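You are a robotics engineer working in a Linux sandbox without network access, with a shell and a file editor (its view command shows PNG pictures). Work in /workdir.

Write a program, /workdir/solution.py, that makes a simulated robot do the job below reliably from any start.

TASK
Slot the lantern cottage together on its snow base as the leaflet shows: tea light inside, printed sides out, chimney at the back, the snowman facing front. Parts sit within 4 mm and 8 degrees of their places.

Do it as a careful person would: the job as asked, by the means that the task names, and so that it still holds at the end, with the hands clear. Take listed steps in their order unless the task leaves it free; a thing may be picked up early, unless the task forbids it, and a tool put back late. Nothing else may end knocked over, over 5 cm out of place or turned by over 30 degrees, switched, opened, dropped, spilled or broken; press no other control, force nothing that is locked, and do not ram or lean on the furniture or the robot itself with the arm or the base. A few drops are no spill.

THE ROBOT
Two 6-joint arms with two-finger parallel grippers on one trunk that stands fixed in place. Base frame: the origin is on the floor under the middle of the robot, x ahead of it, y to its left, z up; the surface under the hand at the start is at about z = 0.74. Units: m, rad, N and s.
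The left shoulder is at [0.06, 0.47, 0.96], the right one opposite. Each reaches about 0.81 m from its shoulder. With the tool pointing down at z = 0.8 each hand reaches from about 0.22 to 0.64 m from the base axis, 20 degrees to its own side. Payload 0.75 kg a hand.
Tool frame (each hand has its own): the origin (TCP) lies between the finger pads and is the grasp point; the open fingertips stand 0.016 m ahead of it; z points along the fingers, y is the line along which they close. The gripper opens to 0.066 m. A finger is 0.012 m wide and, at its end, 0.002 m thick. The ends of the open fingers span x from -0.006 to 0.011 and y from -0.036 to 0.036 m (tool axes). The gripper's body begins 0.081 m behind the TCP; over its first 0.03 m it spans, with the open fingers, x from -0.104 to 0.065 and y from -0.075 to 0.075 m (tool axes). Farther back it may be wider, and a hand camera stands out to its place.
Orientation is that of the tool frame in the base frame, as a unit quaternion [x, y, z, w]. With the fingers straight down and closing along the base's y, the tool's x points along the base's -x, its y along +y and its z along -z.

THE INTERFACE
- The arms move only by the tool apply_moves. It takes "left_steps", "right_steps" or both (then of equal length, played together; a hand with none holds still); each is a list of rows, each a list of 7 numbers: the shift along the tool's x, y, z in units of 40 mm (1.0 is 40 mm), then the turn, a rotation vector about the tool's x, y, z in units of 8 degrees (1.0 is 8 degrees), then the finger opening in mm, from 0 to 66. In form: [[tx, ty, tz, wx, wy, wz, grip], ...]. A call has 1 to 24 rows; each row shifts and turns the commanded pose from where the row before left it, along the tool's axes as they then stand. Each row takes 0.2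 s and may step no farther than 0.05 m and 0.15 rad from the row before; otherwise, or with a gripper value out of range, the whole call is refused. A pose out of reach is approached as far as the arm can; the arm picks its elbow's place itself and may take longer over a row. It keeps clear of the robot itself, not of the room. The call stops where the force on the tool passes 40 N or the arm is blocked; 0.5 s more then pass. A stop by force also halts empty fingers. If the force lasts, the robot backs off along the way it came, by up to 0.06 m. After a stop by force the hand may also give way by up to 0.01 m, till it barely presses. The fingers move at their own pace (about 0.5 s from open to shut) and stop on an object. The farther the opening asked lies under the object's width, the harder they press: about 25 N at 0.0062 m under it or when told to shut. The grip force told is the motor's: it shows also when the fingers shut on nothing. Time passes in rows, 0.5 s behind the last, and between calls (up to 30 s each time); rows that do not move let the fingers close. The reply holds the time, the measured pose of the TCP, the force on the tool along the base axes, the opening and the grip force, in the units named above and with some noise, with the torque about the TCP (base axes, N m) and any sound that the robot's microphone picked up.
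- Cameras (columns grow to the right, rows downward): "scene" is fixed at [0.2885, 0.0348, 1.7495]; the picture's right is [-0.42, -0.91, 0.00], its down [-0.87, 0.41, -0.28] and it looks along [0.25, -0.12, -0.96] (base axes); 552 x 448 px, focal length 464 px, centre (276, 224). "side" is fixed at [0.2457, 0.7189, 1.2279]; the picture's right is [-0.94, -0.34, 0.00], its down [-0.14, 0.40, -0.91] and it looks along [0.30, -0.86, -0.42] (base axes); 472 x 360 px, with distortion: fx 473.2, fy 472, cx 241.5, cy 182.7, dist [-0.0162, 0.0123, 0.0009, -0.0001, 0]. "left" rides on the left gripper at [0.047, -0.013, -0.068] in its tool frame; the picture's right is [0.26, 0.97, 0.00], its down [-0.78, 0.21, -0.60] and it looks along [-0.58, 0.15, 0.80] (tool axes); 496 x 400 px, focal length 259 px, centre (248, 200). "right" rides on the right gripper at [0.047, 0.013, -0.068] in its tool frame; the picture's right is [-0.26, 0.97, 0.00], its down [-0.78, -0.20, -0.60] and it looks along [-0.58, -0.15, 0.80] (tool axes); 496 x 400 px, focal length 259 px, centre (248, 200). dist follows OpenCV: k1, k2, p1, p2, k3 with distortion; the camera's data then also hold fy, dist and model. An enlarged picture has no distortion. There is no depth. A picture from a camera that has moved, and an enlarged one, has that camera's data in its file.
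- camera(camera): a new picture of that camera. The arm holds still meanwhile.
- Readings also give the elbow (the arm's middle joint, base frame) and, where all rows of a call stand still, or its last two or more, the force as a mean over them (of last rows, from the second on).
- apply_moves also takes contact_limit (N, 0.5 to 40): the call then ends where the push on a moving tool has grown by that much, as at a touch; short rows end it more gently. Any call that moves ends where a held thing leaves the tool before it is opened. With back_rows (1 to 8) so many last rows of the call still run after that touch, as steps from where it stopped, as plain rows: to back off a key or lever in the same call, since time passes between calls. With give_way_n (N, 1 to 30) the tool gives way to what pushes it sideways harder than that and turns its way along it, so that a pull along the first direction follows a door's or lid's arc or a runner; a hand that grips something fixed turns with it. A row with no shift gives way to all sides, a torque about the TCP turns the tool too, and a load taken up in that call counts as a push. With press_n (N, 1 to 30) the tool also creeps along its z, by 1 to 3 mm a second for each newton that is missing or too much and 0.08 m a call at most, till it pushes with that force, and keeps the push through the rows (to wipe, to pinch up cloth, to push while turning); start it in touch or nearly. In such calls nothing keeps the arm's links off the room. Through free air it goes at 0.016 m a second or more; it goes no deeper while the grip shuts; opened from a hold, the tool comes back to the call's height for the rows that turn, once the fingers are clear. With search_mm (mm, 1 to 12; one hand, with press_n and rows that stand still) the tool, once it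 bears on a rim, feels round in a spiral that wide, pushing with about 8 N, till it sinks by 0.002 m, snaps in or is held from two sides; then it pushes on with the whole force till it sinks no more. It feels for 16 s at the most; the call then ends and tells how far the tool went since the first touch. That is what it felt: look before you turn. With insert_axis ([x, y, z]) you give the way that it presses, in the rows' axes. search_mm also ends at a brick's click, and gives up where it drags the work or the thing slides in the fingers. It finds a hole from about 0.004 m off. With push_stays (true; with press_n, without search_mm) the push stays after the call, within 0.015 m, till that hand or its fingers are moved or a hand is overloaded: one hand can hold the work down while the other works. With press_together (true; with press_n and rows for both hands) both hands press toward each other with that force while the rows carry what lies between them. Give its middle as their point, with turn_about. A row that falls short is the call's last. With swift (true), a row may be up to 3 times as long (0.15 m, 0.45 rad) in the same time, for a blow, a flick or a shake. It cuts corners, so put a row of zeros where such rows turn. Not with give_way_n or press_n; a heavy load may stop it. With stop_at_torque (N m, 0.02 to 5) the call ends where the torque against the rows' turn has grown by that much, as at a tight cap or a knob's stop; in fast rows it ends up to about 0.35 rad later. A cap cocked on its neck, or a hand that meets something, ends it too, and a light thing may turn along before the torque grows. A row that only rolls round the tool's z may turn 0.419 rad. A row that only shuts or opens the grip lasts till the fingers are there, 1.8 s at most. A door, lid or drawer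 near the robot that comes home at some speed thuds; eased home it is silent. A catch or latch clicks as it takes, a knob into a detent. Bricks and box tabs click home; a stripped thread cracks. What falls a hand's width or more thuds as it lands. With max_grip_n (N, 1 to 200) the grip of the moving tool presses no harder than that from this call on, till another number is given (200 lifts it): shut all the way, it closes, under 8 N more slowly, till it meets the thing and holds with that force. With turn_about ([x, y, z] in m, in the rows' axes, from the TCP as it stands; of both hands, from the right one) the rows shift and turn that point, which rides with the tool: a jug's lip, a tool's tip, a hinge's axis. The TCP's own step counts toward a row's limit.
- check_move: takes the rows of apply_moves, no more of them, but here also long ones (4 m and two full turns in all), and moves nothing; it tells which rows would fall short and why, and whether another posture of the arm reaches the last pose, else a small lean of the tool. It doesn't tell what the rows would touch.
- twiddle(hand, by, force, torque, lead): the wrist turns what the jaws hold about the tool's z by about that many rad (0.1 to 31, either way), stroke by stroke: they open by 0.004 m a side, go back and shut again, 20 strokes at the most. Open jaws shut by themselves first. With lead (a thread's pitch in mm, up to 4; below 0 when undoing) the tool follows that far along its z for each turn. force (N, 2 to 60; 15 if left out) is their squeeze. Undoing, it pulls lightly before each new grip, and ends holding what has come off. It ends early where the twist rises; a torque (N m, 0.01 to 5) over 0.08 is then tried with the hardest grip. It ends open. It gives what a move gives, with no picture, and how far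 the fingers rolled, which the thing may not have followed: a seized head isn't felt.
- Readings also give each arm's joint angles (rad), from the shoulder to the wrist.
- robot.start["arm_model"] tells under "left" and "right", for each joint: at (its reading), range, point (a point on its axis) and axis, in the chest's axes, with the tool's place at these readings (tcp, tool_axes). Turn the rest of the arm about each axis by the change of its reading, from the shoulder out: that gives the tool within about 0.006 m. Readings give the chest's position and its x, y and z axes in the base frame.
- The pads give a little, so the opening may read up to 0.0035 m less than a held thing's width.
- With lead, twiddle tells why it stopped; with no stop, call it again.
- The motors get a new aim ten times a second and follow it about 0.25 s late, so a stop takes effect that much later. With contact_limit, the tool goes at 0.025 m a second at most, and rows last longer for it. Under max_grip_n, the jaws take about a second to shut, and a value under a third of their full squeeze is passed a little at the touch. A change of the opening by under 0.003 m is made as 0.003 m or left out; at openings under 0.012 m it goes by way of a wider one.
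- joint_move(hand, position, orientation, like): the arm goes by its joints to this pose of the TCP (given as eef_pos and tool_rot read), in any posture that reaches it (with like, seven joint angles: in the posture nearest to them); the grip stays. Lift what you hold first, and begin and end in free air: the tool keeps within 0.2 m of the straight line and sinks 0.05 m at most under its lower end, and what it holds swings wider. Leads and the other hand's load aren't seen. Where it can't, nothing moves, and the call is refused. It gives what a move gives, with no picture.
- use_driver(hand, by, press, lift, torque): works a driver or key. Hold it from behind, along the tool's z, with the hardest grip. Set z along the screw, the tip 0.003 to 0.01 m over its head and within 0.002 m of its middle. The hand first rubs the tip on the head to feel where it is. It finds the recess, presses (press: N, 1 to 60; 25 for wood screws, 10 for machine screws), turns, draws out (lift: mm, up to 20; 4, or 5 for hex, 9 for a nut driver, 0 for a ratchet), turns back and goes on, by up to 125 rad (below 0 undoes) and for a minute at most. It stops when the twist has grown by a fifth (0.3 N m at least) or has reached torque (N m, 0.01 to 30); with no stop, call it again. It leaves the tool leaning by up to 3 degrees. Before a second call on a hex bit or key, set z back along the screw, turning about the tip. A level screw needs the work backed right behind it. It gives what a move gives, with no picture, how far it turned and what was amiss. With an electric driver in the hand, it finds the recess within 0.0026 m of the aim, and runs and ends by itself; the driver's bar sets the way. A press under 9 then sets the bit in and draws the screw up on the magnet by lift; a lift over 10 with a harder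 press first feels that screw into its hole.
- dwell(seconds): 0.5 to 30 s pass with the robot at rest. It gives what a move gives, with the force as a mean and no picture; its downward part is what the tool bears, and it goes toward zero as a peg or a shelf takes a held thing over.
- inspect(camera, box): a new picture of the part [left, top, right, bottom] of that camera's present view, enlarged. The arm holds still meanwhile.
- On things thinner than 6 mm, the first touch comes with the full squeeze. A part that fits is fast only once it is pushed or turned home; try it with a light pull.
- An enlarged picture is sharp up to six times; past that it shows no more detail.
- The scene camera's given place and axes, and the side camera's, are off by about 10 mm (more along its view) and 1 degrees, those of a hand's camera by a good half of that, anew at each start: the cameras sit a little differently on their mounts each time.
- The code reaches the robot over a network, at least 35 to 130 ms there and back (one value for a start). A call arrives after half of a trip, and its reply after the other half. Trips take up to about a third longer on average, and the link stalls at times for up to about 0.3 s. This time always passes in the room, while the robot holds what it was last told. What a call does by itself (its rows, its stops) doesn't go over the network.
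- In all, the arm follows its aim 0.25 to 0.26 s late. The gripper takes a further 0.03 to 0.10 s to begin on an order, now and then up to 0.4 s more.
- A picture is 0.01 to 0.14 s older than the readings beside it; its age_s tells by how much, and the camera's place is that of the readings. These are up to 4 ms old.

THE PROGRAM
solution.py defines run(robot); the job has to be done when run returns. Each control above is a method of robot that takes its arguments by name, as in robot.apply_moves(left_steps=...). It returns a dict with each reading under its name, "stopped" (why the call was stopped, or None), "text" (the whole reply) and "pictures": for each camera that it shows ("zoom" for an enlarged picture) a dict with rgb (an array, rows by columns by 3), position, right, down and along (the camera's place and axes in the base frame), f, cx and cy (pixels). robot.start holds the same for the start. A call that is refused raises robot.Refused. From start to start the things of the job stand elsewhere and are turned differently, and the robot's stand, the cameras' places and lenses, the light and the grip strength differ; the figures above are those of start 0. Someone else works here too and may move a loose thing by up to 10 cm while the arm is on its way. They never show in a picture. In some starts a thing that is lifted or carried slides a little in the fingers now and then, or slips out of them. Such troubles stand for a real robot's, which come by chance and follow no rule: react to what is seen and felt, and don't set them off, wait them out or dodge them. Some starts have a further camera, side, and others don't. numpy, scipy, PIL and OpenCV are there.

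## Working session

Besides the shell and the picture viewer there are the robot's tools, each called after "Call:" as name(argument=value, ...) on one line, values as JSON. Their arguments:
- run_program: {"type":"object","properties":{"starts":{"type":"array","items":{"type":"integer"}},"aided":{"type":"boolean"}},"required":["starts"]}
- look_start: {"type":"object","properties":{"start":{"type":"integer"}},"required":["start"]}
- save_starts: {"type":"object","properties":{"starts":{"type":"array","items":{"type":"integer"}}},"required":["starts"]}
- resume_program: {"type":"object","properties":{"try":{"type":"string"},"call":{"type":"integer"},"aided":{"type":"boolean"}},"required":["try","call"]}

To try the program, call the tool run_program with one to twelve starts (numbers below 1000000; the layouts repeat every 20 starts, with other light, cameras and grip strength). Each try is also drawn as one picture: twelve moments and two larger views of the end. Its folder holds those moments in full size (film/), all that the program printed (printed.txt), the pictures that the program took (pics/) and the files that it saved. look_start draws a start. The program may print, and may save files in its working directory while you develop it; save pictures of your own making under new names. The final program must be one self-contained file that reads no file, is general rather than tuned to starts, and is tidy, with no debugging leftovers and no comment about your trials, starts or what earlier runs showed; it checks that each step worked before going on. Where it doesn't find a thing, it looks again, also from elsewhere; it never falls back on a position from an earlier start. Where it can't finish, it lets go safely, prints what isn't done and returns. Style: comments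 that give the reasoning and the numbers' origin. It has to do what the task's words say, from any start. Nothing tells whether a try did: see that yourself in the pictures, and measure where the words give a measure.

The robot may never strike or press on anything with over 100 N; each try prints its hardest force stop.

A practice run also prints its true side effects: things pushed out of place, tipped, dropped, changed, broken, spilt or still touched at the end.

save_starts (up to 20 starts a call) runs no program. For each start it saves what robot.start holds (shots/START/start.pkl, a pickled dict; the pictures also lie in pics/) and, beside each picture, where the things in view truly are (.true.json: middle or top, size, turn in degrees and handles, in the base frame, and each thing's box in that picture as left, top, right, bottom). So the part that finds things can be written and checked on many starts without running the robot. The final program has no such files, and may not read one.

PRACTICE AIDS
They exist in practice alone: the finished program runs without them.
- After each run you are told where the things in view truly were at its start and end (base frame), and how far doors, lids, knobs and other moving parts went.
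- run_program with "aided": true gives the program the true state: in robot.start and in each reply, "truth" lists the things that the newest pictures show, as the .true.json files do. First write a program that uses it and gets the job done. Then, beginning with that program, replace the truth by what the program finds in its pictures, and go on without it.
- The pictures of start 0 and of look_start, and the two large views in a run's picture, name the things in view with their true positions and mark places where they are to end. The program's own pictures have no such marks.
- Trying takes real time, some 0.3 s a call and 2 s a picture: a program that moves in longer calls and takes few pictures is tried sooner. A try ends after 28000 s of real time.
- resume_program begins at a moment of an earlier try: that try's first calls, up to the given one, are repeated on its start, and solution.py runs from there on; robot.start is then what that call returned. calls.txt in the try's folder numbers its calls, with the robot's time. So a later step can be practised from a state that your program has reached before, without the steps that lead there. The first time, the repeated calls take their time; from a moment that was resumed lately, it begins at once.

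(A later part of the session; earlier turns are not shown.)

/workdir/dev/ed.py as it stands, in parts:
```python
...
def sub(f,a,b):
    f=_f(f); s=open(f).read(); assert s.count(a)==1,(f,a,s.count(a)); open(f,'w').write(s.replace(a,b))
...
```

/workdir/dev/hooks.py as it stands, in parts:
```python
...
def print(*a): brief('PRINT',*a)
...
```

```bash
cd /workdir && sed -n 104,175p runs/035_start61/trace.txt | cut -c1-190; echo ......; sed -n 186,256p runs/035_start79/trace.txt | cut -c1-190
```

```text
  #33 c122 l z1.0 ok 0.97/328 dh [-0.2  0.2  0.2 -0.   0.  -0.1] | left wall 0.93/43 [-0.  -0.   0.3  0.  -0.1 -0. ]
seat c122 t244 left wall [25.1 40.7 14.5]
  travel c123 l to [ 26.1  40.7 142.2] err [ 2.6  1.5  2.6  0.5 -0.5  0.3] t249
  #34 c124 l z1.0 ok 0.95/279 dh [ 0.1  0.2 -0.  -0.   0.1 -0. ] | left wall 1.00/56 [-0.   0.2 -0.   0.2  0.   0. ]
  #35 c126 l z1.0 ok 0.95/192 dh [ 0.  -0.   0.2 -0.   0.1  0.1]
  #36 c127 l z2.5 ok 0.96/71 dh [-0.  -0.   0.1 -0.   0.   0. ] | left wall 0.87/93 [ 0.5 -1.3  0.2 -1.  -0.4  0. ]
  settle c129 True [ 3.2 -2.5  0.9] [-0.9  0.1 -0.6]
  sink c130 9.0 -> [25.7 38.7 13.3] F [-7.9  6.6  7.9]
  sink c131 3.0 -> [25.7 38.  13.1] F [-10.7   9.1  11.6]
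feel_depth c132 t261 [ 2.  -0.5 53.6]
  settle c134 False [ 1.8 -0.9  1. ] [ 2.5  0.1 -0.6]
  sink c135 9.0 -> [23.9 33.8 14.2] F [-7.9  7.5  3.8]
  sink c136 9.0 -> [25.6 31.3 13.8] F [-9.4  8.8 14.2]
  feel_depth c136 [ 2.  -0.5 52.9]
  #37 c138 l z1.0 ok 0.96/195 dh [-0.1  0.2 -0.3 -0.   0.  -0. ]
  #38 c139 l z2.5 ok 0.73/70 dh [-0.3 -0.6 -0.2  0.1 -0.  -0.1] | left wall 0.98/107 [-0.6  0.9 -0.3  0.8  0.6  0.1]
  settle c144 True [ 2.6 -2.5  1.5] [-0.1  1.4  1.6] [-1.3 -0.2 -1.1] [-0.2  1.4 -1.3] [ 0.3  0.2 -0.2]
  sink c145 9.0 -> [24.5 40.6  9.7] F [-6.3  6.1  1. ]
  sink c146 5.7 -> [25.2 39.9  7. ] F [-9.7  6.9  6. ]
let_go c147 t279 err [-0.3  0.5 -0.7 -0.  -0.1  0.1]
  set_grip c149 l 15 -> 15.0
  #39 c151 l z1.0 ok 0.94/254 dh [-0.   0.4  0.  -0.  -0.   0.1] | door gable 0.54/75 [-0.  -0.   0.1  0.5  0.4 -0.1]
  sits c151 door gable True [ 1.  -0.2 -0.4 -0.2  0.4 -0. ]
  # | back gable 0.71/20 [ 0.4 -0.4  0.2  0.1 -1.3 -0.9]
  sits c151 back gable True [-1.  -0.  -0.7 -0.1 -1.  -0.1]
  # | left wall 0.98/44 [ 0.3  0.2  0.2 -0.1  0.1 -0.1]
  sits c151 left wall True [ 0.1 -0.1 -0.2 -0.1 -0.1  0.1]
  sits c151 door gable False [ 4.4 -0.2 -0.3 -0.2  4.8 -0. ]
grasp c151 t283 door gable lean 5
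  travel c152 l to [-17.3  12.2 138.5] err [ 1.  -1.1  3.3 -0.3 -0.3 -0. ] t291
  #40 c153 l z1.0 ok 0.93/298 dh [ 0.7  0.3  0.   0.1  0.  -0. ] | door gable 0.68/65 [ 0.   0.  -0.   0.   0.3 -0.1]
  set_grip c155 l 0 -> 1.8
let_go c156 t298 err [ 0.6 -0.2 -0.5 -0.1  0.   0.1]
  set_grip c158 l 15 -> 15.0
  #41 c160 l z1.0 ok 0.93/284 dh [ 0.   0.1  0.  -0.   0.1  0. ] | door gable 0.64/57 [ 0.4  0.1  0.1  0.2  0.2 -0.1]
  sits c160 door gable True [-0.6  0.  -0.1 -0.2 -0.2  0. ]
  sits c160 back gable False [-4.4 -0.1 -0.5 -0.1 -5.4 -0.1]
grasp c160 t302 back gable lean 5
  travel c161 l to [ 68.8  12.1 138.8] err [ 1.1 -0.9  4.1 -0.2 -0.3  0.2] t307
  #42 c162 l z1.0 ok 0.97/270 dh [-0.4  0.   0.1 -0.  -0.1  0. ] | back gable 0.84/53 [-0.2 -0.1 -0.   0.   0.1 -0.1]
  set_grip c164 l 0 -> 1.8
let_go c165 t314 err [-0.3 -0.5 -0.7  0.2  0.  -0.3]
  set_grip c167 l 15 -> 15.0
  #43 c169 l z1.0 ok 0.94/261 dh [ 0.2 -0.   0.1 -0.   0.   0.1] | back gable 0.92/46 [-0.1 -0.1  0.1 -0.1 -0.2  0.2]
  sits c169 back gable True [-0.2  0.  -0.1 -0.1 -0.2 -0.2]
review c169 t318 
  travel c170 l to [ 42.4  98.8 208.3] err [ 1.4 -1.4  5.2 -0.3 -0.2 -0.1] t322
  #44 c171 l z1.0 ok 0.92/259 dh [ 0.4  0.2 -0.   0.1  0.  -0.1]
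  #45 c172 l z2.4 | door gable 0.99/73 [-0.  -0.1  0.1  0.1 -0.2  0. ]
  sits c172 door gable True [-0.5  0.2 -0.2 -0.3 -0.  -0. ]
  # | back gable 0.89/90 [-0.4  0.   0.  -0.   0.2  0.1]
  sits c172 back gable True [-0.7  0.1 -0.1 -0.2 -0.1 -0.3]
  # | right wall 1.00/56 [ 0.3 -0.3 -0.3  0.4 -0.3 -0.1]
  sits c172 right wall True [-0.4 -0.1  0.2 -0.3 -0.2  0.1]
  # | left wall 0.81/110 [-0.4  0.3  0.  -0.2 -3.1 -0.2]
  sits c172 left wall False [-0.5 -1.9 -0.2  3.  -0.4  0.3]
  travel c173 l to [ 42.2  97.6 171.8] err [ 0.7 -1.3  0.9  0.3  0.  -0.1] t327
  #46 c174 l z1.0 ok 0.91/262 dh [-0.1 -0.1 -0.1  0.   0.   0. ]
  #47 c175 l z2.4 | left wall 0.82/137 [-1.2  0.1  0.1  0.2  0.2 -0.1]
  sits c175 left wall True [-0.5 -3.  -0.2  2.8 -0.2  0.3]
  review c175 True
grasp c175 t327 roof lean 0
  travel c176 l to [-99.7 270.1 109.1] err [-1.7  0.2  0.2 -1.1 -0.5 -0.1] t334
  #48 c177 l z1.0 ok 0.99/187 dh [-0.1 -0.6  0.  -0.  -0.1 -0.1] | roof 0.91/129 [ 0.2 -0.1  0.2  0.1  0.   0. ]
  settle c180 True [ 2.3 -0.8 -0.8] [-0.5 -0.9  1.1]
  set_grip c181 l 0 -> 1.8
  #49 c183 l z1.0 ok 0.89/98 dh [ 0.1 -0.3 -0.1  0.   0.  -0. ] | roof 0.93/115 [-0.  -0.   0.7 -0.  -0.1 -0. ]
seat c183 t343 roof [25.3 -0.  68.6]
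  travel c184 l to [ 27.3  -0.  157.4] err [ 2.   1.3 -0.9  0.9 -0.7  0.4] t349
  #50 c185 l z1.0 ok 0.97/239 dh [ 0.1 -0.3 -0.2  0.1  0.   0. ] | roof 0.84/83 [ 0.   0.1 -0.2  0.  -0.2 -0.1]
  #51 c187 l z1.0 ok 0.96/229 dh [ 0.   0.3  0.  -0.1 -0.   0. ] | roof 0.76/75 [ 0.1  0.  -0.1  0.  -0.1 -0. ]
  settle c191 True [ 1.  -1.2  1.1] [ 0.1 -1.   0.9] [0.6 0.9 0.1] [-0.2  0.7  0.2]
......
review c197 t394 
  travel c198 l to [ 42.4  98.8 208.3] err [0.1 0.1 1.7 0.  0.  0.3] t399
  #56 c199 l z1.0 ok 0.81/247 dh [-0.6  0.9 -0.1  0.1  0.   0.1]
  #57 c200 l z2.4 | door gable 1.00/9 [ 0.4 -0.2  0.  -0.  -0.3 -0.3]
  sits c200 door gable True [-0.5  0.4 -0.2 -0.3  0.3  0.3]
  # | back gable 0.95/40 [-0.3  0.   0.  -0.  -4.7 -0.1]
  sits c200 back gable False [-4.6 -0.5  0.1  0.  -4.8  0. ]
  # | roof 0.81/151 [-0.3 -0.3  0.   0.1  0.5 -0.2]
  sits c200 roof True [ 1.4  0.3 -1.3 -0.1 -0.1 -0.7]
  # | chimney 0.56/10 [-0.6 -0.8 -0.7  0.  -0.2  0.3]
  sits c200 chimney True [ 2.6 -1.  -0.9  0.2  0.6 -1.1]
  travel c201 l to [ 42.2  97.6 171.8] err [0.6 0.3 0.4 0.2 0.  0.3] t404
  #58 c202 l z1.0 ok 0.82/230 dh [-0.6  0.3  0.3  0.1  0.1  0. ]
  #59 c203 l z2.4 | back gable 0.94/51 [-0.   0.   0.  -0.   0.2  0.1]
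  sits c203 back gable False [-4.3 -0.5  0.   0.  -4.5 -0.1]
  sits c203 back gable False [-4.3 -0.5  0.   0.  -4.5 -0.1]
  review c203 False
grasp c203 t404 chimney lean 1
  travel c204 l to [ 45.9   0.8 194.4] err [-1.6  0.9 -4.7 -0.1  0.7 -0.7] t412
  #60 c205 l z1.0 ok 0.95/323 dh [ 0.1 -0.2 -0.6 -0.1  0.2 -0.1] | chimney 0.86/19 [ 0.9  0.8 -0.  -0.   0.3  0.1]
  settle c207 True [ 1.3 -0.3 -1.2]
  set_grip c208 l 0 -> 15.0
  #61 c210 l z1.0 ok 0.97/332 dh [-0.   0.1  0.  -0.1  0.  -0. ] | chimney 0.90/27 [-0.   0.4  0.2  0.4 -0.   0. ]
set_down c210 t419 chimney [-105.    10.     9.5]
  travel c212 l to [-104.6   10.    49.3] err [ 2.4 -1.2  6.3 -0.6 -0.9  0. ] t430
  #62 c213 l z1.0 ok 0.95/138 dh [-0.6 -0.6  0.4  0.1  0.   0.2] | chimney 0.89/33 [ 0.  -0.1  0.1 -0.  -0.   0. ]
  sink c215 5.8 -> [-104.4   11.6   29. ] F [-3.8  5.8  6.5]
let_go c215 t434 err [153.8 -11.8 119.2  -0.5  -0.1   0.2]
  set_grip c216 l 28 -> 27.9
find c217 t437 chimney
  travel c219 l to [-143.5   12.4  250.8] err [-1.7 -1.4  0.9 -0.2  0.2 -0.1] t444
  #63 c220 l z1.0 ok 0.86/331 dh [ 0.3  0.1  0.1  0.1 -0.  -0. ]
  #64 c221 l z2.3 ok 0.80/276 dh [ 0.1 -0.1 -0.2  0.   0.1 -0.1]
  #65 c221 search chimney True [-104.7   12.3   14.5] [0.0, -0.0, 1.0] 1
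grasp c221 t444 roof lean 0
  travel c222 l to [ 24.9  -0.7 178.9] err [ 0.6  1.2 -1.   0.1  0.7 -0.2] t455
  #66 c223 l z1.0 ok 0.97/254 dh [-0.2  0.5 -0.4 -0.  -0.1  0. ] | roof 0.95/72 [-0.2  0.2 -0.  -0.   0.  -0.1]
  set_grip c225 l 0 -> 1.8
  #67 c227 l z1.0 ok 0.97/243 dh [ 0.1  0.   0.1  0.  -0.  -0. ] | roof 0.98/43 [ 0.8  0.1 -0.2  0.  -0.1 -0.1]
set_down c227 t461 roof [-90. 190.   0.]
  travel c229 l to [-90.  188.1  85.2] err [ 1.6 -4.1  4.8 -0.6 -0.7 -0.1] t469
  #68 c230 l z1.0 ok 0.96/173 dh [-0.1 -0.3  0.  -0.1 -0.1 -0. ] | roof 1.00/106 [-0.3 -0.1  0.2 -0.   0.2  0.1]
  sink c232 7.4 -> [-90.7 189.1  66. ] F [-3.   3.2 13.4]
let_go c232 t474 err [ 116.2 -191.5   67.4    0.2   -0.7   89.9]
  set_grip c233 l 15 -> 14.7
find c234 t477 roof
  travel c235 l to [-131.7  192.6  267.1] err [-0.8  1.1 -0.7 -0.2 -0.3 -0. ] t481
  #69 c236 l z1.0 ok 0.97/275 dh [ 0.6 -0.2 -0.3 -0.   0.   0.1]
  #70 c236 search roof True [-91.1 191.4  30.1] [0.0, -0.0, 1.0] -90
  sits c236 door gable True [-0.7  0.6 -0.2 -0.3  0.3  0.3]
grasp c236 t481 back gable lean 5
  travel c237 l to [ 67.5  12.2 138.3] err [ 1.9  2.7 -3.2  0.5  0.5  0.2] t497
  #71 c238 l z1.0 ok 0.95/235 dh [ 0.9  0.7  0.7 -0.1 -0.   0. ] | back gable 0.85/57 [ 0.2  0.1  0.  -0.  -0.4  0.1]
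  set_grip c240 l 0 -> 2.0
let_go c241 t504 err [ 0.4 -0.2 -0.2  0.   0.2 -0. ]
  set_grip c243 l 15 -> 14.7
  #72 c245 l z1.0 ok 0.95/186 dh [ 0.1  0.2  0.1 -0.  -0.  -0. ] | back gable 0.96/46 [-0.2 -0.2  0.1 -0.1 -0.2  0.2]
  sits c245 back gable True [-0.1 -0.1 -0.1 -0.1 -0.2 -0.2]
review c245 t508 
  travel c246 l to [ 42.4  98.8 208.3] err [ 1.5  0.2  4.9 -0.4 -0.4  0.4] t512
  #73 c247 l z1.0 ok 0.90/264 dh [ 0.1  0.1 -0.3  0.  -0.1  0.1]
  #74 c248 l z2.4 | door gable 0.87/75 [-0.8  0.3  0.  -0.1  0.3  0.3]
  sits c248 door gable True [-0.2  0.3 -0.2 -0.3 -0.1  0.1]
  # | back gable 0.91/64 [ 0.1 -0.1 -0.   0.   0.1  0. ]
  sits c248 back gable True [-0.1 -0.2 -0.  -0.1 -0.1 -0.2]
  # | right wall 1.00/46 [ 0.2  0.4 -0.3 -0.1  0.2  0.2]
  sits c248 right wall True [-0.2 -0.7  0.3 -0.   0.1 -0.3]
  # | left wall 0.80/105 [-0.2 -0.4  0.   0.2 -0.1  0.2]
  sits c248 left wall True [-0.2 -0.8 -0.4 -0.1 -0.1 -0. ]
  review c248 True
grasp c248 t512 roof lean 0
```

```bash
cd /workdir && cat dev/p4_*.py dev/p5_*.py
```

```text
# ---------------------------------------------------------------------------------------------
# Seeing: the models are drawn into a picture's view, their edges are sought along their normals,
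# and the poses of cameras and parts are fitted to what is found.
# ---------------------------------------------------------------------------------------------

class Node:
    """A pose relative to a parent (None: the board), and perhaps a shape that rides with it."""

    def __init__(self, pose=np.eye(4), parent=None, shape=None, name="", sharp=True):
        self.pose, self.parent, self.shape, self.name = pose.copy(), parent, shape, name
        self.sharp = sharp  # False: it hides what lies behind it, but its edges aren't used

    def world(self):
        return self.pose if self.parent is None else self.parent.world() @ self.pose

    def attach(self, parent):
        self.pose = self.world() if parent is None else inverse(parent.world()) @ self.world()
        self.parent = parent

    def blunt(self):
        return Node(self.pose, self.parent, self.shape, sharp=False)

    def rides_on(self, node):
        return self is node or (self.parent is not None and self.parent.rides_on(node))


def features(rgb):
    """Brightness and two colour axes from the logs of the channels. Differences of these don't
    depend on exposure or colour cast. Brightness counts less, as shadows change it most."""
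    r, g, b = np.moveaxis(np.log(np.asarray(rgb, np.float32) + 14), -1, 0)
    return np.stack([(r + g + b) * 0.25, (r - b) * 0.7, (r + b - 2 * g) * 0.5], -1).astype(np.float32)


def sample(image, uv):
    uv = np.asarray(uv, np.float32)
    flat = uv.reshape(-1, 2)
    count = len(flat)
    flat = np.pad(flat, ((0, -count % 1000), (0, 0))).reshape(-1, 1000, 2)  # remap limits each side
    got = cv2.remap(image, flat, None, cv2.INTER_LINEAR, borderMode=cv2.BORDER_REPLICATE)
    return got.reshape(-1, 3)[:count].reshape(*uv.shape[:-1], 3)


def edge_score(step, expected):
    """From 0 to 1: how well a measured step of the features agrees with the expected one.

    A shadow may spoil the step in brightness, so a clear step in colour also counts by itself.
    """
    def agreement(step, expected):
        size = np.linalg.norm(expected, axis=-1) + 1e-6
        along = (step * expected).sum(-1) / size
        across = np.sqrt(np.maximum((step * step).sum(-1) - along * along, 0))
        return np.clip((along - 0.7 * across) / (0.55 * size), 0, 1) * (size > 0.28)

    return np.maximum(agreement(step, expected), 0.7 * agreement(step[..., 1:], expected[..., 1:]))


class Picture:
    NEAR = 8.0

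    def __init__(self, data, camera):
        self.rgb, self.camera = np.asarray(data["rgb"])[..., :3], camera
        self.f = float(data["f"])
        self.centre = np.array([data["cx"], data["cy"]]) - 0.5  # to the index of the pixel's middle
        self.size = np.array(self.rgb.shape[1::-1])
        self.backdrop = WOOD  # what shows where no model does
        self._smoothed = {}

    def without_colours(self):
        """Each pixel's strongest channel: black things then stand out alike from all others."""
        self.rgb, self.backdrop = np.repeat(self.rgb.max(-1, keepdims=True), 3, -1), (130, 130, 130)
        return self

    def around(self, point, half):
        """The part of the picture within so many pixels of where it shows a point."""
        low = np.clip(self.project(point) - half, 0, self.size - 20).astype(int)
        cx, cy = self.centre + 0.5 - low
        rgb = self.rgb[low[1]:low[1] + int(2 * half), low[0]:low[0] + int(2 * half)]
        return Picture({"rgb": rgb, "f": self.f, "cx": cx, "cy": cy}, self.camera)

    def smoothed(self, sigma):
        if sigma not in self._smoothed:
            self._smoothed[sigma] = cv2.GaussianBlur(self.rgb.astype(np.float32), (0, 0), sigma)
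        return self._smoothed[sigma]

    def pixel(self, points):
        """Pixels of points that are given in the camera's frame."""
        return points[..., :2] / points[..., 2:] * self.f + self.centre

    def project(self, points):
        return self.pixel(apply(inverse(self.camera.world()), points))

    def at_height(self, uv, z):
        """The points of the plane at this height that the pixels show."""
        camera = self.camera.world()
        rays = np.concatenate([(uv - self.centre) / self.f, np.ones_like(uv[..., :1])], -1) @ camera[:3, :3].T
        return camera[:3, 3] + rays * (z - camera[2, 3]) / np.minimum(rays[..., 2:], -1e-3)

    def inside(self, uv, margin=0):
        return ((uv >= margin) & (uv <= self.size - 1 - margin)).all(-1)

    def clipped(self, loop):
        """The part of a loop that lies in front of the camera."""
        if loop[:, 2].min() >= self.NEAR:
            return loop
        out = []
        for a, b in zip(np.roll(loop, 1, 0), loop):
            if (a[2] < self.NEAR) != (b[2] < self.NEAR):
                out.append(a + (b - a) * (self.NEAR - a[2]) / (b[2] - a[2]))
            if b[2] >= self.NEAR:
                out.append(b)
        return np.array(out).reshape(-1, 3)

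    def sees(self, points):
        """False if these camera-frame points all lie beyond one border of the view."""
        low, high = -self.centre / self.f, (self.size - self.centre) / self.f
        xy, z = points[:, :2], points[:, 2:]
        return not ((xy < low * z).all(0).any() or (xy > high * z).all(0).any())

    def draw(self, bodies):
        """Which face each pixel shows, and for each face its body, plane and features."""
        width, height = self.size
        ids, nearness = np.zeros((height, width), np.int32), np.zeros((height, width), np.float32)
        rays_u = ((np.arange(width) - self.centre[0]) / self.f).astype(np.float32)
        rays_v = ((np.arange(height) - self.centre[1]) / self.f).astype(np.float32)
        owners, planes, colours = [-1], [[0, 0, 0, -1e9]], [self.backdrop]
        to_camera = inverse(self.camera.world())
        for index, body in enumerate(bodies):
            world = body.world()
            pose, shape = to_camera @ world, body.shape
            if not self.sees(apply(pose, shape.edges().reshape(-1, 3))):
                continue
            normals = np.array(shape.normals) @ pose[:3, :3].T
            offsets = np.array(shape.offsets) + normals @ pose[:3, 3]
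            light = 0.52 + 0.48 * np.maximum(np.array(shape.normals) @ world[2, :3], 0)  # from above
            for k in np.flatnonzero(offsets < -0.01):
                loops = [self.clipped(apply(pose, loop)) for loop in shape.loops[k]]
                if len(loops[0]) < 3:
                    continue
                loops = [self.pixel(loop) for loop in loops if len(loop) > 2]
                u0, v0 = np.maximum(np.floor(loops[0].min(0)), 0).astype(int)
                u1, v1 = np.minimum(np.ceil(loops[0].max(0)) + 1, self.size).astype(int)
                if u0 >= u1 or v0 >= v1:
                    continue
                mask = np.zeros((v1 - v0, u1 - u0), np.uint8)
                cv2.fillPoly(mask, [np.rint((loop - (u0, v0)) * 8).astype(np.int32) for loop in loops], 1, shift=3)
                a, b, c = (normals[k] / offsets[k]).astype(np.float32)
                near = a * rays_u[u0:u1] + b * rays_v[v0:v1, None] + c
                shown = (mask > 0) & (near > nearness[v0:v1, u0:u1])
                nearness[v0:v1, u0:u1][shown] = near[shown]
                ids[v0:v1, u0:u1][shown] = len(owners)
                owners.append(index)
                planes.append([*normals[k], offsets[k]])
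                colours.append(np.array(shape.colours[k]) * light[k])
        return ids, np.array(owners), np.array(planes, float), np.array(colours, float)

    def misfit(self, bodies, cast=0):
        """How each pixel differs from the drawn models, and the index of the body that it shows."""
        ids, owners, _, colours = self.draw(bodies)
        return features(self.smoothed(0.8)) - features(colours)[ids] - cast, owners[ids]

    def spread_over(self, ends, pose, spacing):
        """Places on the edges, evenly spaced in the picture and clear of its border, and their ways."""
        seen = apply(pose, ends)
        low, high = (4 - self.centre) / self.f, (self.size - 5 - self.centre) / self.f
        room = np.concatenate([seen[..., :2] - low * seen[..., 2:], high * seen[..., 2:] - seen[..., :2],
                               seen[..., 2:] - 2 * self.NEAR], -1)
        a, b = room[:, 0], room[:, 1]
        cut = a / np.where(a == b, 1e-9, a - b)
        first, last = np.where(a < 0, cut, 0).max(1), np.where(b < 0, cut, 1).min(1)
        keep = (first < last) & ~((a < 0) & (b < 0)).any(1)
        way = (ends[:, 1] - ends[:, 0])[keep]
        ends = ends[keep, :1] + way[:, None] * np.c_[first, last][keep, :, None]
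        seen = apply(pose, ends)
        span = np.linalg.norm(np.diff(self.pixel(seen), axis=1)[:, 0], axis=1)
        counts = np.rint(span / spacing + 0.2).astype(int)
        which = np.repeat(np.arange(len(ends)), counts)
        part = (np.arange(len(which)) - np.repeat(np.cumsum(counts) - counts, counts) + 0.5) / counts[which]
        near, far = seen[which, 0, 2], seen[which, 1, 2]
        part = (part * near / (part * near + (1 - part) * far))[:, None]
        way = way / np.linalg.norm(way, axis=1)[:, None]
        return ends[which, 0] * (1 - part) + ends[which, 1] * part, way[which]

    def marks(self, bodies, spacing=7):
        """Points on the visible edges: their body, their place and way on it, the expected step."""
        ids, owners, planes, colours = self.draw(bodies)
        looks = features(colours)
        to_camera = inverse(self.camera.world())
        out = []
        for index, body in enumerate(bodies):
            if not body.sharp or index not in owners:
                continue
            pose = to_camera @ body.world()
            place, way = self.spread_over(body.shape.edges(), pose, spacing)
            points, uv, normal = self.trace(pose, place, way)
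            sides = [ids[tuple(np.rint(uv + s * normal).astype(int).T[::-1])] for s in (-1.8, 1.8)]
            gaps = [(planes[s, :3] * points).sum(1) - planes[s, 3] for s in sides]
            # Visible: in front of what is drawn on both sides, and on a face of its own on one.
            keep = (gaps[0] > -0.05) & (gaps[1] > -0.05)
            keep &= np.any([(owners[s] == index) & (g < 0.05) for s, g in zip(sides, gaps)], 0)
            step = looks[sides[1]] - looks[sides[0]]
            keep &= np.linalg.norm(step, axis=1) > 0.33  # weaker steps are lost in the shading
            out.append((body, place[keep], way[keep], step[keep]))
        return [mark for mark in out if len(mark[1])]

    def trace(self, pose, place, way):
        points = apply(pose, place)
        uv = self.pixel(points)
        along = self.pixel(points + 0.01 * way @ pose[:3, :3].T) - uv
        along /= np.linalg.norm(along, axis=1)[:, None] + 1e-12
        return points, uv, along[:, ::-1] * (-1, 1)

    def traced(self, body, place, way):
        return self.trace(inverse(self.camera.world()) @ body.world(), place, way)

    def seek(self, uv, normal, step, reach):
        """The offset along each normal to the best fitting edge within reach, and its score."""
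        line = np.arange(-reach - 3, reach + 4)
        colours = sample(self.smoothed(0.8), uv[:, None] + line[:, None] * normal[:, None])
        profile = features(colours)
        score = edge_score(profile[:, 4:] - profile[:, :-4], step[:, None])
        slope = np.linalg.norm(colours[:, 3:-1] - colours[:, 1:-3], axis=-1)  # logs would shift its peak
        before, here, after = slope[:, :-2], slope[:, 1:-1], slope[:, 2:]
        offsets = line[3:-3]
        score = score[:, 1:-1] * ((here >= before) & (here > after))
        score *= self.inside(uv[:, None] + offsets[:, None] * normal[:, None], 2)
        best = np.argmax(score * np.exp(-0.7 * (offsets / reach) ** 2), axis=1)
        rows = np.arange(len(uv))
        before, here, after = before[rows, best], here[rows, best], after[rows, best]
        fine = 0.5 * (after - before) / np.maximum(2 * here - before - after, 1e-6)
        return offsets[best] + np.clip(fine, -0.5, 0.5), score[rows, best]

    def agreement(self, uv, normal, step, offsets, sigma):
        """The mean edge score of the marks when they are moved by each of the offsets."""
        image, at = features(self.smoothed(sigma)), uv + offsets[:, None]
        gap = (1.3 * sigma + 0.7) * normal
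        score = edge_score(sample(image, at + gap) - sample(image, at - gap), step)
        return (score * self.inside(at, 2)).mean(1)

    def best_shift(self, marks, reach, rolls=(0,)):
        """The shift (px) and the turn about the picture's centre that suit the marks best."""
        traced = [self.traced(*mark[:3]) for mark in marks]
        uv, normal = (np.concatenate([t[i] for t in traced]) for i in (1, 2))
        step = np.concatenate([mark[3] for mark in marks])
        uv, normal, step = (a[::len(a) // 260 + 1] for a in (uv, normal, step))
        pitch = max(2, int(round(reach / 16)))
        line = np.arange(-(reach // pitch), reach // pitch + 1) * pitch
        offsets = np.stack(np.meshgrid(line, line), -1).reshape(-1, 2)
        liking = 1 - 0.1 * (np.linalg.norm(offsets, axis=1) / reach) ** 2
        results = []
        for roll in rolls:
            rot = turn(Z_AXIS, roll)[:2, :2]
            scores = liking * self.agreement((uv - self.centre) @ rot.T + self.centre, normal @ rot.T,
                                             step, offsets, 0.7 * pitch)
            results.append((scores.max(), roll, *offsets[scores.argmax()]))
        _, roll, du, dv = max(results)
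        return np.array([du, dv]), roll, uv.mean(0)

    def aim_camera(self, bodies, reach, rolls=(0,)):
        """A coarse search: turns the camera so that the fixed edges fall on those in the picture."""
        marks = [m for m in self.marks(bodies) if not m[0].rides_on(self.camera)]
        if marks:
            move, roll, middle = self.best_shift(marks, reach, rolls)
            rolled = turn(Z_AXIS, roll)
            old = unit(apply(rolled, [*(middle - self.centre), self.f]))
            new = unit([*(old[:2] / old[2] * self.f + move), self.f])
            swing = frame(Rotation.from_rotvec(np.cross(old, new)).as_matrix())
            self.camera.pose = self.camera.pose @ inverse(swing @ rolled)


class Fit:
    """Fits the poses of some nodes to the edges in some pictures.

    free maps each node to its uncertainty before the fit: six sigmas (mm, degrees) along and about
    its own axes, or a covariance. reaches are the distances (px) over which edges are sought, one
    for each round. prior gives the expected poses where they differ from the starting ones.
    """

    def __init__(self, pictures, bodies, free, reaches=(10, 5, 3), prior=None):
        self.picture, self.free = pictures[0], list(free)
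        expected = [(prior or {}).get(node, node.pose).copy() for node in self.free]
        spreads = [np.asarray(s, float) for s in free.values()]
        stiffness = [np.linalg.inv(s if s.ndim == 2 else np.diag(s ** 2)) for s in spreads]
        for reach in reaches:
            self.matches = []
            for picture in pictures:
                for body, place, way, step in picture.marks(bodies):
                    _, uv, normal = picture.traced(body, place, way)
                    offset, score = picture.seek(uv, normal, step, reach)
                    self.matches.append((picture, body, place, way, uv + offset[:, None] * normal, score))
            for width in np.geomspace(1.5 * reach, max(0.5 * reach, 1.6), 5):
                self.improve(expected, stiffness, width)

    def misses(self, picture, body, place, way, found):
        points, uv, normal = picture.traced(body, place, way)
        return points, normal, ((found - uv) * normal).sum(1)

    def improve(self, expected, stiffness, width):
        """One Gauss-Newton step with Tukey's weights, which drop misses beyond width (px)."""
        size = 6 * len(self.free)
        matrix, pull = np.zeros((size, size)), np.zeros(size)
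        for k, node in enumerate(self.free):
            own = slice(6 * k, 6 * k + 6)
            matrix[own, own] += stiffness[k]
            pull[own] += stiffness[k] @ to_six(inverse(node.pose) @ expected[k])
        for picture, body, place, way, found, score in self.matches:
            points, normal, miss = self.misses(picture, body, place, way, found)
            depth = points[:, 2:]
            slope = picture.f / depth * np.c_[normal, -(normal * points[:, :2] / depth).sum(1)]
            rows = np.zeros((len(miss), size))
            for k, node in enumerate(self.free):
                sign = int(body.rides_on(node)) - int(picture.camera.rides_on(node))
                if sign:
                    to_node = inverse(node.world()) @ picture.camera.world()
                    push = slope @ to_node[:3, :3].T
                    rows[:, 6 * k:6 * k + 6] = sign * np.c_[push, np.cross(apply(to_node, points), push) * DEG]
            # Neighbouring marks err alike, so each counts as good to 1.5 px only.
            weight = score * np.maximum(1 - (miss / width) ** 2, 0) ** 2 / 1.5 ** 2
            matrix += rows.T @ (rows * weight[:, None])
            pull += rows.T @ (weight * miss)
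        self.covariance = np.linalg.inv(matrix)
        for node, change in zip(self.free, (self.covariance @ pull).reshape(-1, 6)):
            node.pose = node.pose @ to_pose(change)

    def spread(self, node):
        k = 6 * self.free.index(node)
        return self.covariance[k:k + 6, k:k + 6]

    def support(self, bodies=None, picture=None):
        """The share of the expected edge marks that were found in place, and their number."""
        hits = total = 0
        for match in self.matches:
            if (bodies is None or match[1] in bodies) and picture in (None, match[0]):
                hits += int(((np.abs(self.misses(*match[:5])[2]) < 1.5) & (match[5] > 0.25)).sum())
                total += len(match[5])
        return hits / max(total, 1), hits


# ---------------------------------------------------------------------------------------------
# An arm's kinematics, from the robot's own model. Joint angles are in degrees.
# ---------------------------------------------------------------------------------------------

def gap_between(start, end):
    """The shift and the turn from one pose to another, in the axes that both are given in."""
    return np.r_[end[:3, 3] - start[:3, 3], to_six(end @ inverse(start))[3:]]


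def moved_by(pose, gap):
    return frame(to_pose(gap)[:3, :3] @ pose[:3, :3], pose[:3, 3] + gap[:3])


class Linkage:
    def __init__(self, model, chest):
        self.used = [i for i, axis in enumerate(model["axis"]) if any(axis)]
        self.zero = np.array(model["at"])[self.used] / DEG
        self.limits = np.array(model["range"])[self.used] / DEG
        self.points = apply(chest, 1000 * np.array(model["point"])[self.used])
        self.axes = np.array([unit(model["axis"][i]) for i in self.used]) @ chest[:3, :3].T
        self.tool = squared_up(chest @ frame(np.array(model["tool_axes"]).T, 1000 * np.array(model["tcp"])))
        self.shoulder = self.points[1]

    def forward(self, joints):
        """The tool's pose, and how it shifts and turns for a degree of each joint."""
        turns = Rotation.from_rotvec(self.axes * (joints - self.zero)[:, None] * DEG).as_matrix()
        chain, axes, points = np.eye(4), [], []
        for axis, point, rot in zip(self.axes, self.points, turns):
            axes.append(chain[:3, :3] @ axis)
            points.append(apply(chain, point))
            chain = chain @ frame(rot, point - rot @ point)
        tool = chain @ self.tool
        return tool, np.c_[np.cross(axes, tool[:3, 3] - np.array(points)) * DEG, axes].T

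    def solve(self, pose, joints):
        """The joint angles near the given ones that reach the pose, or None."""
        for _ in range(40):
            tool, slopes = self.forward(joints)
            gap = gap_between(tool, pose)
            if np.abs(gap).max() < 0.005:
                return joints
            step = np.linalg.solve(slopes.T @ slopes + 1e-3 * np.eye(6), slopes.T @ gap)
            joints = joints + step * min(1, 20 / np.abs(step).max())
        return None
```

```bash
cd /workdir && cat dev/p6_*.py
```

```text
# ---------------------------------------------------------------------------------------------
# Where the hands truly are. The readings are off by some millimetres and degrees, smoothly with
# the posture, so a Kalman filter learns an error for each joint along with the board's pose.
# ---------------------------------------------------------------------------------------------

def adjoint(pose):
    """Carries a small shift and turn from a pose's own axes into those it is given in."""
    rot, out = pose[:3, :3], np.zeros((6, 6))
    out[:3, :3] = out[3:, 3:] = rot
    out[:3, 3:] = np.cross(pose[:3, 3], rot.T).T * DEG
    return out


class Reckoner:
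    """The state: the board's pose, then for each arm six joint errors and the tool's offset."""

    def __init__(self, board):
        self.board = board
        self.errors, self.offsets = [np.zeros(6), np.zeros(6)], [np.eye(4), np.eye(4)]
        self.seen_at = [None, None]
        self.cov = np.diag(np.square([15, 15, 8, 0.4, 0.4, 2] + [1, 1, 1.5, 2, 2, 2, 2, 2, 2, 1, 1, 1] * 2))

    def hand_at(self, arm, joints):
        """The hand's pose on the board when the joints read so."""
        return inverse(self.board) @ arm.link.forward(joints + self.errors[arm.index])[0] @ self.offsets[arm.index]

    def joints_for(self, arm, pose, near):
        """What the joints must read for the hand to have this pose on the board, or None."""
        errors = self.errors[arm.index]
        joints = arm.link.solve(self.board @ pose @ inverse(self.offsets[arm.index]), near + errors)
        return None if joints is None else joints - errors

    def expect(self, arm):
        """How the hand's pose depends on the state, the state's spread here, and the pose's spread."""
        first, last = 6 + 12 * arm.index, self.seen_at[arm.index]
        cov = self.cov.copy()
        if last is not None:  # the errors change by about a hundredth of the joints' travel
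            drift = min(0.008 * np.linalg.norm(arm.joints - last), 0.5) * np.array([0.3, 0.5, 0.7, 1, 1, 1])
            cov[first:first + 6, first:first + 6] += np.diag(drift ** 2)
        tool, slopes = arm.link.forward(arm.joints)
        rows = np.zeros((6, len(cov)))
        rows[:, :6] = -adjoint(inverse(arm.hand.pose))
        rows[:, first:first + 6] = np.kron(np.eye(2), tool[:3, :3].T) @ slopes
        rows[:, first + 6:first + 12] = np.eye(6)
        return rows, cov, rows @ cov @ rows.T + np.diag(np.square([0.4, 0.4, 0.4, 0.1, 0.1, 0.1]))

    def learn(self, arm, expectation, change, spread):
        """Takes over what a fit found: a change of the hand's pose, and the spread that is left."""
        rows, cov, before = expectation
        gain = cov @ rows.T @ np.linalg.inv(before)
        step = (gain @ change).reshape(-1, 6)
        self.cov = cov - gain @ (before - spread) @ gain.T
        self.board = self.board @ to_pose(step[0])
        for k in (0, 1):
            self.errors[k] = self.errors[k] + step[1 + 2 * k]
            self.offsets[k] = self.offsets[k] @ to_pose(step[2 + 2 * k])
        self.seen_at[arm.index] = arm.joints.copy()

    def doubt_board(self, mm, degrees):
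        self.cov[:6, :6] += np.diag(np.square([mm, mm, 0, 0, 0, degrees]))


# ---------------------------------------------------------------------------------------------
# Moving. Friction lets each joint rest anywhere in a band around its aim, so the aim is set
# ahead by half that band in the direction in which the joint is to go.
# ---------------------------------------------------------------------------------------------

FRICTION = np.array([0.16, 0.75, 0.25, 0.12, 0.15, 0.2])  # half the band, degrees, from the readings
STRETCH = 592.0  # shoulder to wrist: 606 mm with a straight elbow, less a margin for the errors
WRIST = (0.0, 0.0, -200.0)  # where the last three axes meet, in the tool's frame
TRUNK_FRONT, TRUNK_TOP = 175.0, 990.0  # base frame: what check_move allows, and 15 mm more
WALL_SIDE = 578.0  # the room's wall is 600 mm to the right of where the base is found; less a margin


class Trouble(Exception):
    """Something didn't work; the step may be tried afresh."""


class Lost(Trouble):
    """A part isn't where it was believed to be."""


class Hopeless(Exception):
    """Trying again would be of no use."""


def read_pose(readings, side):
    rot = Rotation.from_quat(readings[side + "_tool_rot"]).as_matrix()
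    return frame(rot, 1000 * np.array(readings[side + "_eef_pos"]))


def camera_pose(data):
    return squared_up(frame(np.c_[data["right"], data["down"], data["along"]], 1000 * np.array(data["position"])))


def eased(gap, pace):
    """Shares of a way, one for each row of at most pace (mm) and 7.8 degrees.

    They start and end slowly, so that the joints don't overshoot.
    """
    least = max(np.linalg.norm(gap[:3]) / pace, np.linalg.norm(gap[3:]) / 7.8)
    middles = np.arange(max(2, np.ceil(min(1.6 * least, least + 3)))) + 0.5
    speeds = np.minimum(np.minimum(middles, middles[::-1]), 3)
    return np.r_[0, np.cumsum(speeds)] / speeds.sum()


class Arm:
    def __init__(self, rig, side):
        start = rig.robot.start
        self.rig, self.side, self.index = rig, side, ("left", "right").index(side)
        chest = squared_up(frame(np.array(start["chest axes"]).T, 1000 * np.array(start["chest position"])))
        self.link = Linkage(start["arm_model"][side], chest)
        self.aim = read_pose(start, side)  # the commanded pose, from which the next row starts
        self.sag = np.array([0, -0.5, 0, 0, 0, 0])  # the middle of the friction band; it is learnt
        self.grip = 66.0
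        self.hand = Node(name=side + " hand")
        self.camera = Node(inverse(self.aim) @ camera_pose(start["pictures"][side]), self.hand)
        self.tips = [Node(parent=self.hand, shape=finger_shape(s, FINGER[:2]), sharp=False) for s in (1, -1)]
        self.roots = [Node(parent=tip, shape=finger_shape(s, FINGER[1:]), sharp=False)
                      for s, tip in zip((1, -1), self.tips)]
        self.wrist = Node(parent=self.hand, shape=wrist_shape(), sharp=False)
        self.update(start)

    def update(self, readings):
        self.reading = read_pose(readings, self.side)
        # The joints are told to 0.1 degrees; the tool's pose, told to 0.1 mm, refines them.
        coarse = np.array(readings[self.side + "_joint angles"])[self.link.used] / DEG
        tool, slopes = self.link.forward(coarse)
        weights = np.array([0.4, 0.4, 0.4, 0.5, 0.5, 0.5])
        self.joints = coarse + np.linalg.lstsq(np.r_[slopes * weights[:, None], np.eye(6)], np.r_[
            gap_between(tool, self.reading) * weights, np.zeros(6)], rcond=None)[0]
        self.opening = 1000 * readings[self.side + "_opening"]
        self.force = np.array(readings[self.side + "_contact_force"])
        for sign, tip in zip((1, -1), self.tips):
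            tip.pose = shift(y=sign * self.opening / 2)
        self.hand.pose = self.rig.reckoner.hand_at(self, self.joints)

    def barred(self, pose):
        """The wrist would meet the room's wall, or the trunk, where the robot stops short without a word."""
        x, y, z = apply(self.rig.reckoner.board @ pose, np.r_[self.wrist.shape.points(), [WRIST]]).T
        return ((x < TRUNK_FRONT) & (z < TRUNK_TOP) | (y < self.rig.home[1, 3] - WALL_SIDE)).any()

    def posture(self, pose):
        """The joints for a pose on the board with the elbow up and the wrist unflipped, or None."""
        world = self.rig.reckoner.board @ pose
        reach = apply(world, WRIST) - self.link.shoulder
        if not 200 < np.linalg.norm(reach) < STRETCH or self.barred(pose):
            return None
        guess = np.array([heading(reach) * self.link.axes[0, 2], 25, 75, 0, 80, 0])
        guess[5] = min(range(-150, 151, 60), key=lambda roll: np.linalg.norm(
            gap_between(self.link.forward(np.r_[guess[:5], roll])[0], world)[3:]))
        joints = self.rig.reckoner.joints_for(self, pose, guess)
        if joints is None:
            return None
        joints[5] = wrap(joints[5])
        low, high = self.link.limits.T
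        return joints if joints[4] > 20 and (joints > low + 5).all() and (joints < high - 5).all() else None

    def line(self, goal, pace=20, start=None):
        """The joints along a straight way to a pose on the board."""
        path = [self.joints if start is None else start]
        begin = self.rig.reckoner.hand_at(self, path[0])
        gap = gap_between(begin, goal)
        for share in eased(gap, pace)[1:]:
            path.append(self.rig.reckoner.joints_for(self, moved_by(begin, gap * share), path[-1]))
            if path[-1] is None:
                raise Trouble(f"the {self.side} arm can't reach")
        return path

    def swing(self, start, end, pace=38):
        """The joints along an even way between two postures."""
        poses = [self.link.forward(start + (end - start) * s)[0] for s in np.linspace(0, 1, 9)]
        longest = np.max([np.abs(gap_between(a, b)) for a, b in zip(poses, poses[1:])], 0)
        return [start + (end - start) * s for s in eased(8 * longest, pace)]

    def aims_along(self, path):
        """The poses to command for a path. The first only takes up the friction."""
        ways = np.diff(path, axis=0)
        self.ways = np.sign(ways) * (np.abs(ways).sum(0) > 0.03)
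        leads = self.sag + FRICTION * np.r_[self.ways[:1], self.ways]
        return [self.link.forward(joints + lead)[0] for joints, lead in zip(path, leads)]

    def rows_to(self, aims):
        """The rows that lead the commanded pose through the aims."""
        rows = []
        for aim in aims:
            gap = gap_between(self.aim, aim)
            parts = int(max(np.linalg.norm(gap[:3]) / 48, np.linalg.norm(gap[3:]) / 8.3)) + 1
            for _ in range(parts):
                after = moved_by(self.aim, gap / parts)
                rows.append([*(to_six(inverse(self.aim) @ after) / [40, 40, 40, 8, 8, 8]).tolist(), self.grip])
                self.aim = after
        return rows

    def lag(self):
        aimed = self.link.solve(self.aim, self.joints)
        return self.sag if aimed is None else aimed - self.joints

    def learn_sag(self, path):
        """After a path through free air, the joints' lag tells where their friction bands lie."""
        lag, ways = self.lag(), self.ways[-1]
        moved = (self.joints - path[max(len(path) - 6, 0)]) * ways > 0.15
        self.sag = np.where(moved, 0.4 * self.sag + 0.6 * (lag - FRICTION * ways), self.sag)
        self.sag = np.clip(self.sag, lag - FRICTION, lag + FRICTION)

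    def follow(self, path, learn=True):
        self.rig.together({self: path}, learn)

    def aim_at(self, postures):
        """Commands these joint angles as they are, a row for each."""
        self.rig.play({self: self.rows_to([self.link.forward(joints)[0] for joints in postures])})

        self.grip = float(opening)
        self.rig.play({self: self.rows_to([self.aim] * 2)})

    def nudged(self, joints, point, place):
        """The joints that bring a point of the hand to a place nearby, with three joints alone.

        Joints that stay put add no friction errors. Shoulder, elbow and forearm follow small
        steps best; where the forearm has too short a lever, the arm's first joint stands in.
        """
        joints = joints.copy()
        for _ in range(2):
            spots = [apply(self.rig.reckoner.hand_at(self, joints + step), point)
                     for step in np.r_[np.zeros((1, 6)), 0.1 * np.eye(6)]]
            slopes = (np.array(spots[1:]) - spots[0]).T / 0.1
            used = [1, 2, 3] if np.linalg.svd(slopes[:, 1:4])[1][-1] > 1.8 else [0, 1, 2]  # mm a degree
            joints[used] += np.linalg.solve(slopes[:, used], place - spots[0])
        return joints

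    def settle(self, point, place, slack, tries=6):
        """Brings a point of the hand down to a place, within about slack sideways.

        A stroke lands within about 0.7 mm of the last like it, so it is repeated and trimmed by the
        mean miss. The joints take a run-up each time, or a small trim would be lost in their friction.
        """
        rest, target = self.nudged(self.joints, point, place), np.array(place, float)
        run_up = self.nudged(rest, point, target + 7 * Z_AXIS) - rest
        run_up = np.copysign(np.maximum(np.abs(run_up), [0, 0, 0.3, 0.7, 0, 0]), run_up)
        lead = FRICTION * np.sign(run_up) * (np.abs(run_up) > 0.01)
        target[2] += 1.5  # it tends to land low, and mustn't touch yet
        for stroke in range(tries):
            end = self.nudged(rest, point, target) + self.sag
            self.aim_at([end + offset for offset in (run_up + lead, run_up + lead, 0.4 * run_up - lead, -lead)])
            miss = place - apply(self.hand.pose, point)
            if np.abs(miss[:2]).max() < slack + 0.1 * stroke and abs(miss[2]) < 1.8:
                return True
            target += np.clip(miss, -3.5, 3.5) * max(1 / (stroke + 1), 0.45)
        return False

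    def sink(self, point, depth):
        """Carries on downward from the commanded pose, so that the joints keep their lag."""
        spot, lag = apply(self.hand.pose, point), self.lag()
        self.aim_at([self.nudged(self.joints, point, spot - share * depth * Z_AXIS) + lag
                     for share in np.linspace(0, 1, int(depth / 3.1) + 2)[1:]])

    def dip(self, point, depth):
        """Goes down, or up, by the shoulder alone. The other joints stay put, so a point keeps its line."""
        step, lag = np.eye(6)[1], self.lag().copy()
        rate = (apply(self.rig.reckoner.hand_at(self, self.joints + step), point) - apply(self.hand.pose, point))[2]
        way = np.sign(-depth / rate)
        lag[1] = self.sag[1] + way * max(way * (lag[1] - self.sag[1]), FRICTION[1])
        self.aim_at([self.joints + lag - share * depth / rate * step
                     for share in np.linspace(0, 1, int(abs(depth) / 2.5) + 2)[1:]])

    def relax(self):
        """Takes the push off whatever the hand holds or touches."""
        self.aim_at([self.joints + self.sag] * 2)


class Rig:
    """The robot's calls, with the arms' state kept up to date."""

    def __init__(self, robot, board):
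        self.robot, self.reckoner = robot, Reckoner(board)
        self.home = board  # where the board lay at first
        self.arms = self.left, self.right = Arm(self, "left"), Arm(self, "right")

    def note(self, reply):
        for arm in self.arms:
            arm.update(reply)
        return reply

    def together(self, paths, learn=True):
        self.play({arm: arm.rows_to(arm.aims_along(path)) for arm, path in paths.items()})
        for arm, path in paths.items():
            if np.linalg.norm((arm.link.forward(path[-1])[0] - arm.reading)[:3, 3]) > 16:  # 7 mm is usual
                raise Trouble(f"the {arm.side} hand didn't get there")
            if learn:
                arm.learn_sag(path)

    def set_grips(self, opening):
        for arm in self.arms:
            arm.grip = float(opening)
        self.play({arm: arm.rows_to([arm.aim] * 3) for arm in self.arms})

    def play(self, rows):
        longest = max(len(own) for own in rows.values())
        steps = {arm.side + "_steps": own + [[0.0] * 6 + [arm.grip]] * (longest - len(own)) for arm, own in rows.items()}
        calls = -(-longest // 24)
        for chunk in np.array_split(np.arange(longest), calls):
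            try:
                stopped = self.note(self.robot.apply_moves(**{key: own[chunk[0]:chunk[-1] + 1]
                                                              for key, own in steps.items()}))["stopped"]
            except self.robot.Refused as refusal:
                stopped = f"refused: {refusal}"
            if stopped:
                for arm in rows:
                    arm.aim = arm.reading
                raise Trouble(f"the move was stopped: {stopped}")
```

```bash
cd /workdir && cat dev/ed.py && grep -n "Fit(\[" dev/*.py | cut -c1-150 | head -30; awk 'length>120{print FILENAME": "FNR": "length}' dev/p[1-9]_*.py; python3 -m pyflakes --version; python3 - <<'E'
import ast,re,glob,collections
src=''.join(open(f).read() for f in sorted(glob.glob('/workdir/dev/p[1-9]_*.py')))
t=ast.parse(src)
words=collections.Counter(re.findall(r'[A-Za-z_]\w*',re.sub(r'#.*|"""[\s\S]*?"""','',src)))
print('once:',[w for w,c in words.items() if c==1 and any(isinstance(n,(ast.FunctionDef,ast.ClassDef)) and n.name==w or isinstance(n,ast.Name) and n.id==w and isinstance(n.ctx,ast.Store) or isinstance(n,ast.Attribute) and n.attr==w and isinstance(n.ctx,ast.Store) for n in ast.walk(t))])
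for f in ast.walk(t):
    if isinstance(f,ast.FunctionDef):
        used={n.id for n in ast.walk(f) if isinstance(n,ast.Name) and isinstance(n.ctx,ast.Load)}
        st={n.id for n in ast.walk(f) if isinstance(n,ast.Name) and isinstance(n.ctx,ast.Store)}|{a.arg for a in f.args.args}
        un=st-used-{'_'}
        if un: print(f.name,un)
# defaults never overridden
calls=collections.defaultdict(list)
for n in ast.walk(t):
    if isinstance(n,ast.Call):
        nm=n.func.attr if isinstance(n.func,ast.Attribute) else getattr(n.func,'id',None)
        calls[nm].append(n)
for f in ast.walk(t):
    if isinstance(f,ast.FunctionDef) and f.args.defaults and f.name!='__init__':
        args=[a.arg for a in f.args.args if a.arg!='self']
        for a in args[len(args)-len(f.args.defaults):]:
            i=args.index(a)
            given=[len(c.args)>i or any(isinstance(x,ast.Starred) for x in c.args) or any(k.arg in(a,None) for k in c.keywords) for c in calls[f.name]]
            if not any(given): print('never given',f.name,a)
            elif all(given): print('always given',f.name,a)
E
```

```text
import glob
def _f(f): return glob.glob('/workdir/dev/'+f+'*')[0] if not f.endswith('.py') else '/workdir/dev/'+f
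def sub(f,a,b):
    f=_f(f); s=open(f).read(); assert s.count(a)==1,(f,a,s.count(a)); open(f,'w').write(s.replace(a,b))
def cut(f,a,b,new):
    """replace from a up to (not including) b; b None: to the end"""
    f=_f(f); s=open(f).read(); assert s.count(a)==1,(f,a,s.count(a)); i=s.index(a); j=len(s) if b is None else s.index(b,i+1); open(f,'w').write(s[:i]+new+s[j:])
dev/p7_scene.py:230:                fit = Fit([picture], arm.tips + arm.roots, {arm.camera: spread}, reaches, {arm.camera: mount})
dev/p7_scene.py:261:            fit = Fit([picture], bodies, free, rounds, prior)
dev/p7_scene.py:299:            fit = Fit([picture], bodies, {part: spread}, (near, near // 2 + 1, 3), prior)
dev/p7_scene.py:382:            fit = Fit([picture], others + [part], {part: racked or part.freedom(4, 8)},
dev/p6_arm.py: 300: 121
dev/p8_skills.py: 274: 122
dev/p8_skills.py: 377: 121
dev/p9_job.py: 121: 121
dev/p9_job.py: 159: 121
once: ['force', 'run']
misses {'self'}
hull {'self'}
vantage {'self'}
back_off {'self'}
lower {'self'}
ease_in {'self'}
never given wrap period
always given sink_slot x
always given sink_slot y
never given marks spacing
always given best_shift rolls
always given aim_camera rolls
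never given support picture
never given swing pace
always given bodies viewer
always given register unsure
always given obstacles ignore
always given view height
always given view arms
python3.13: No module named pyflakes
```

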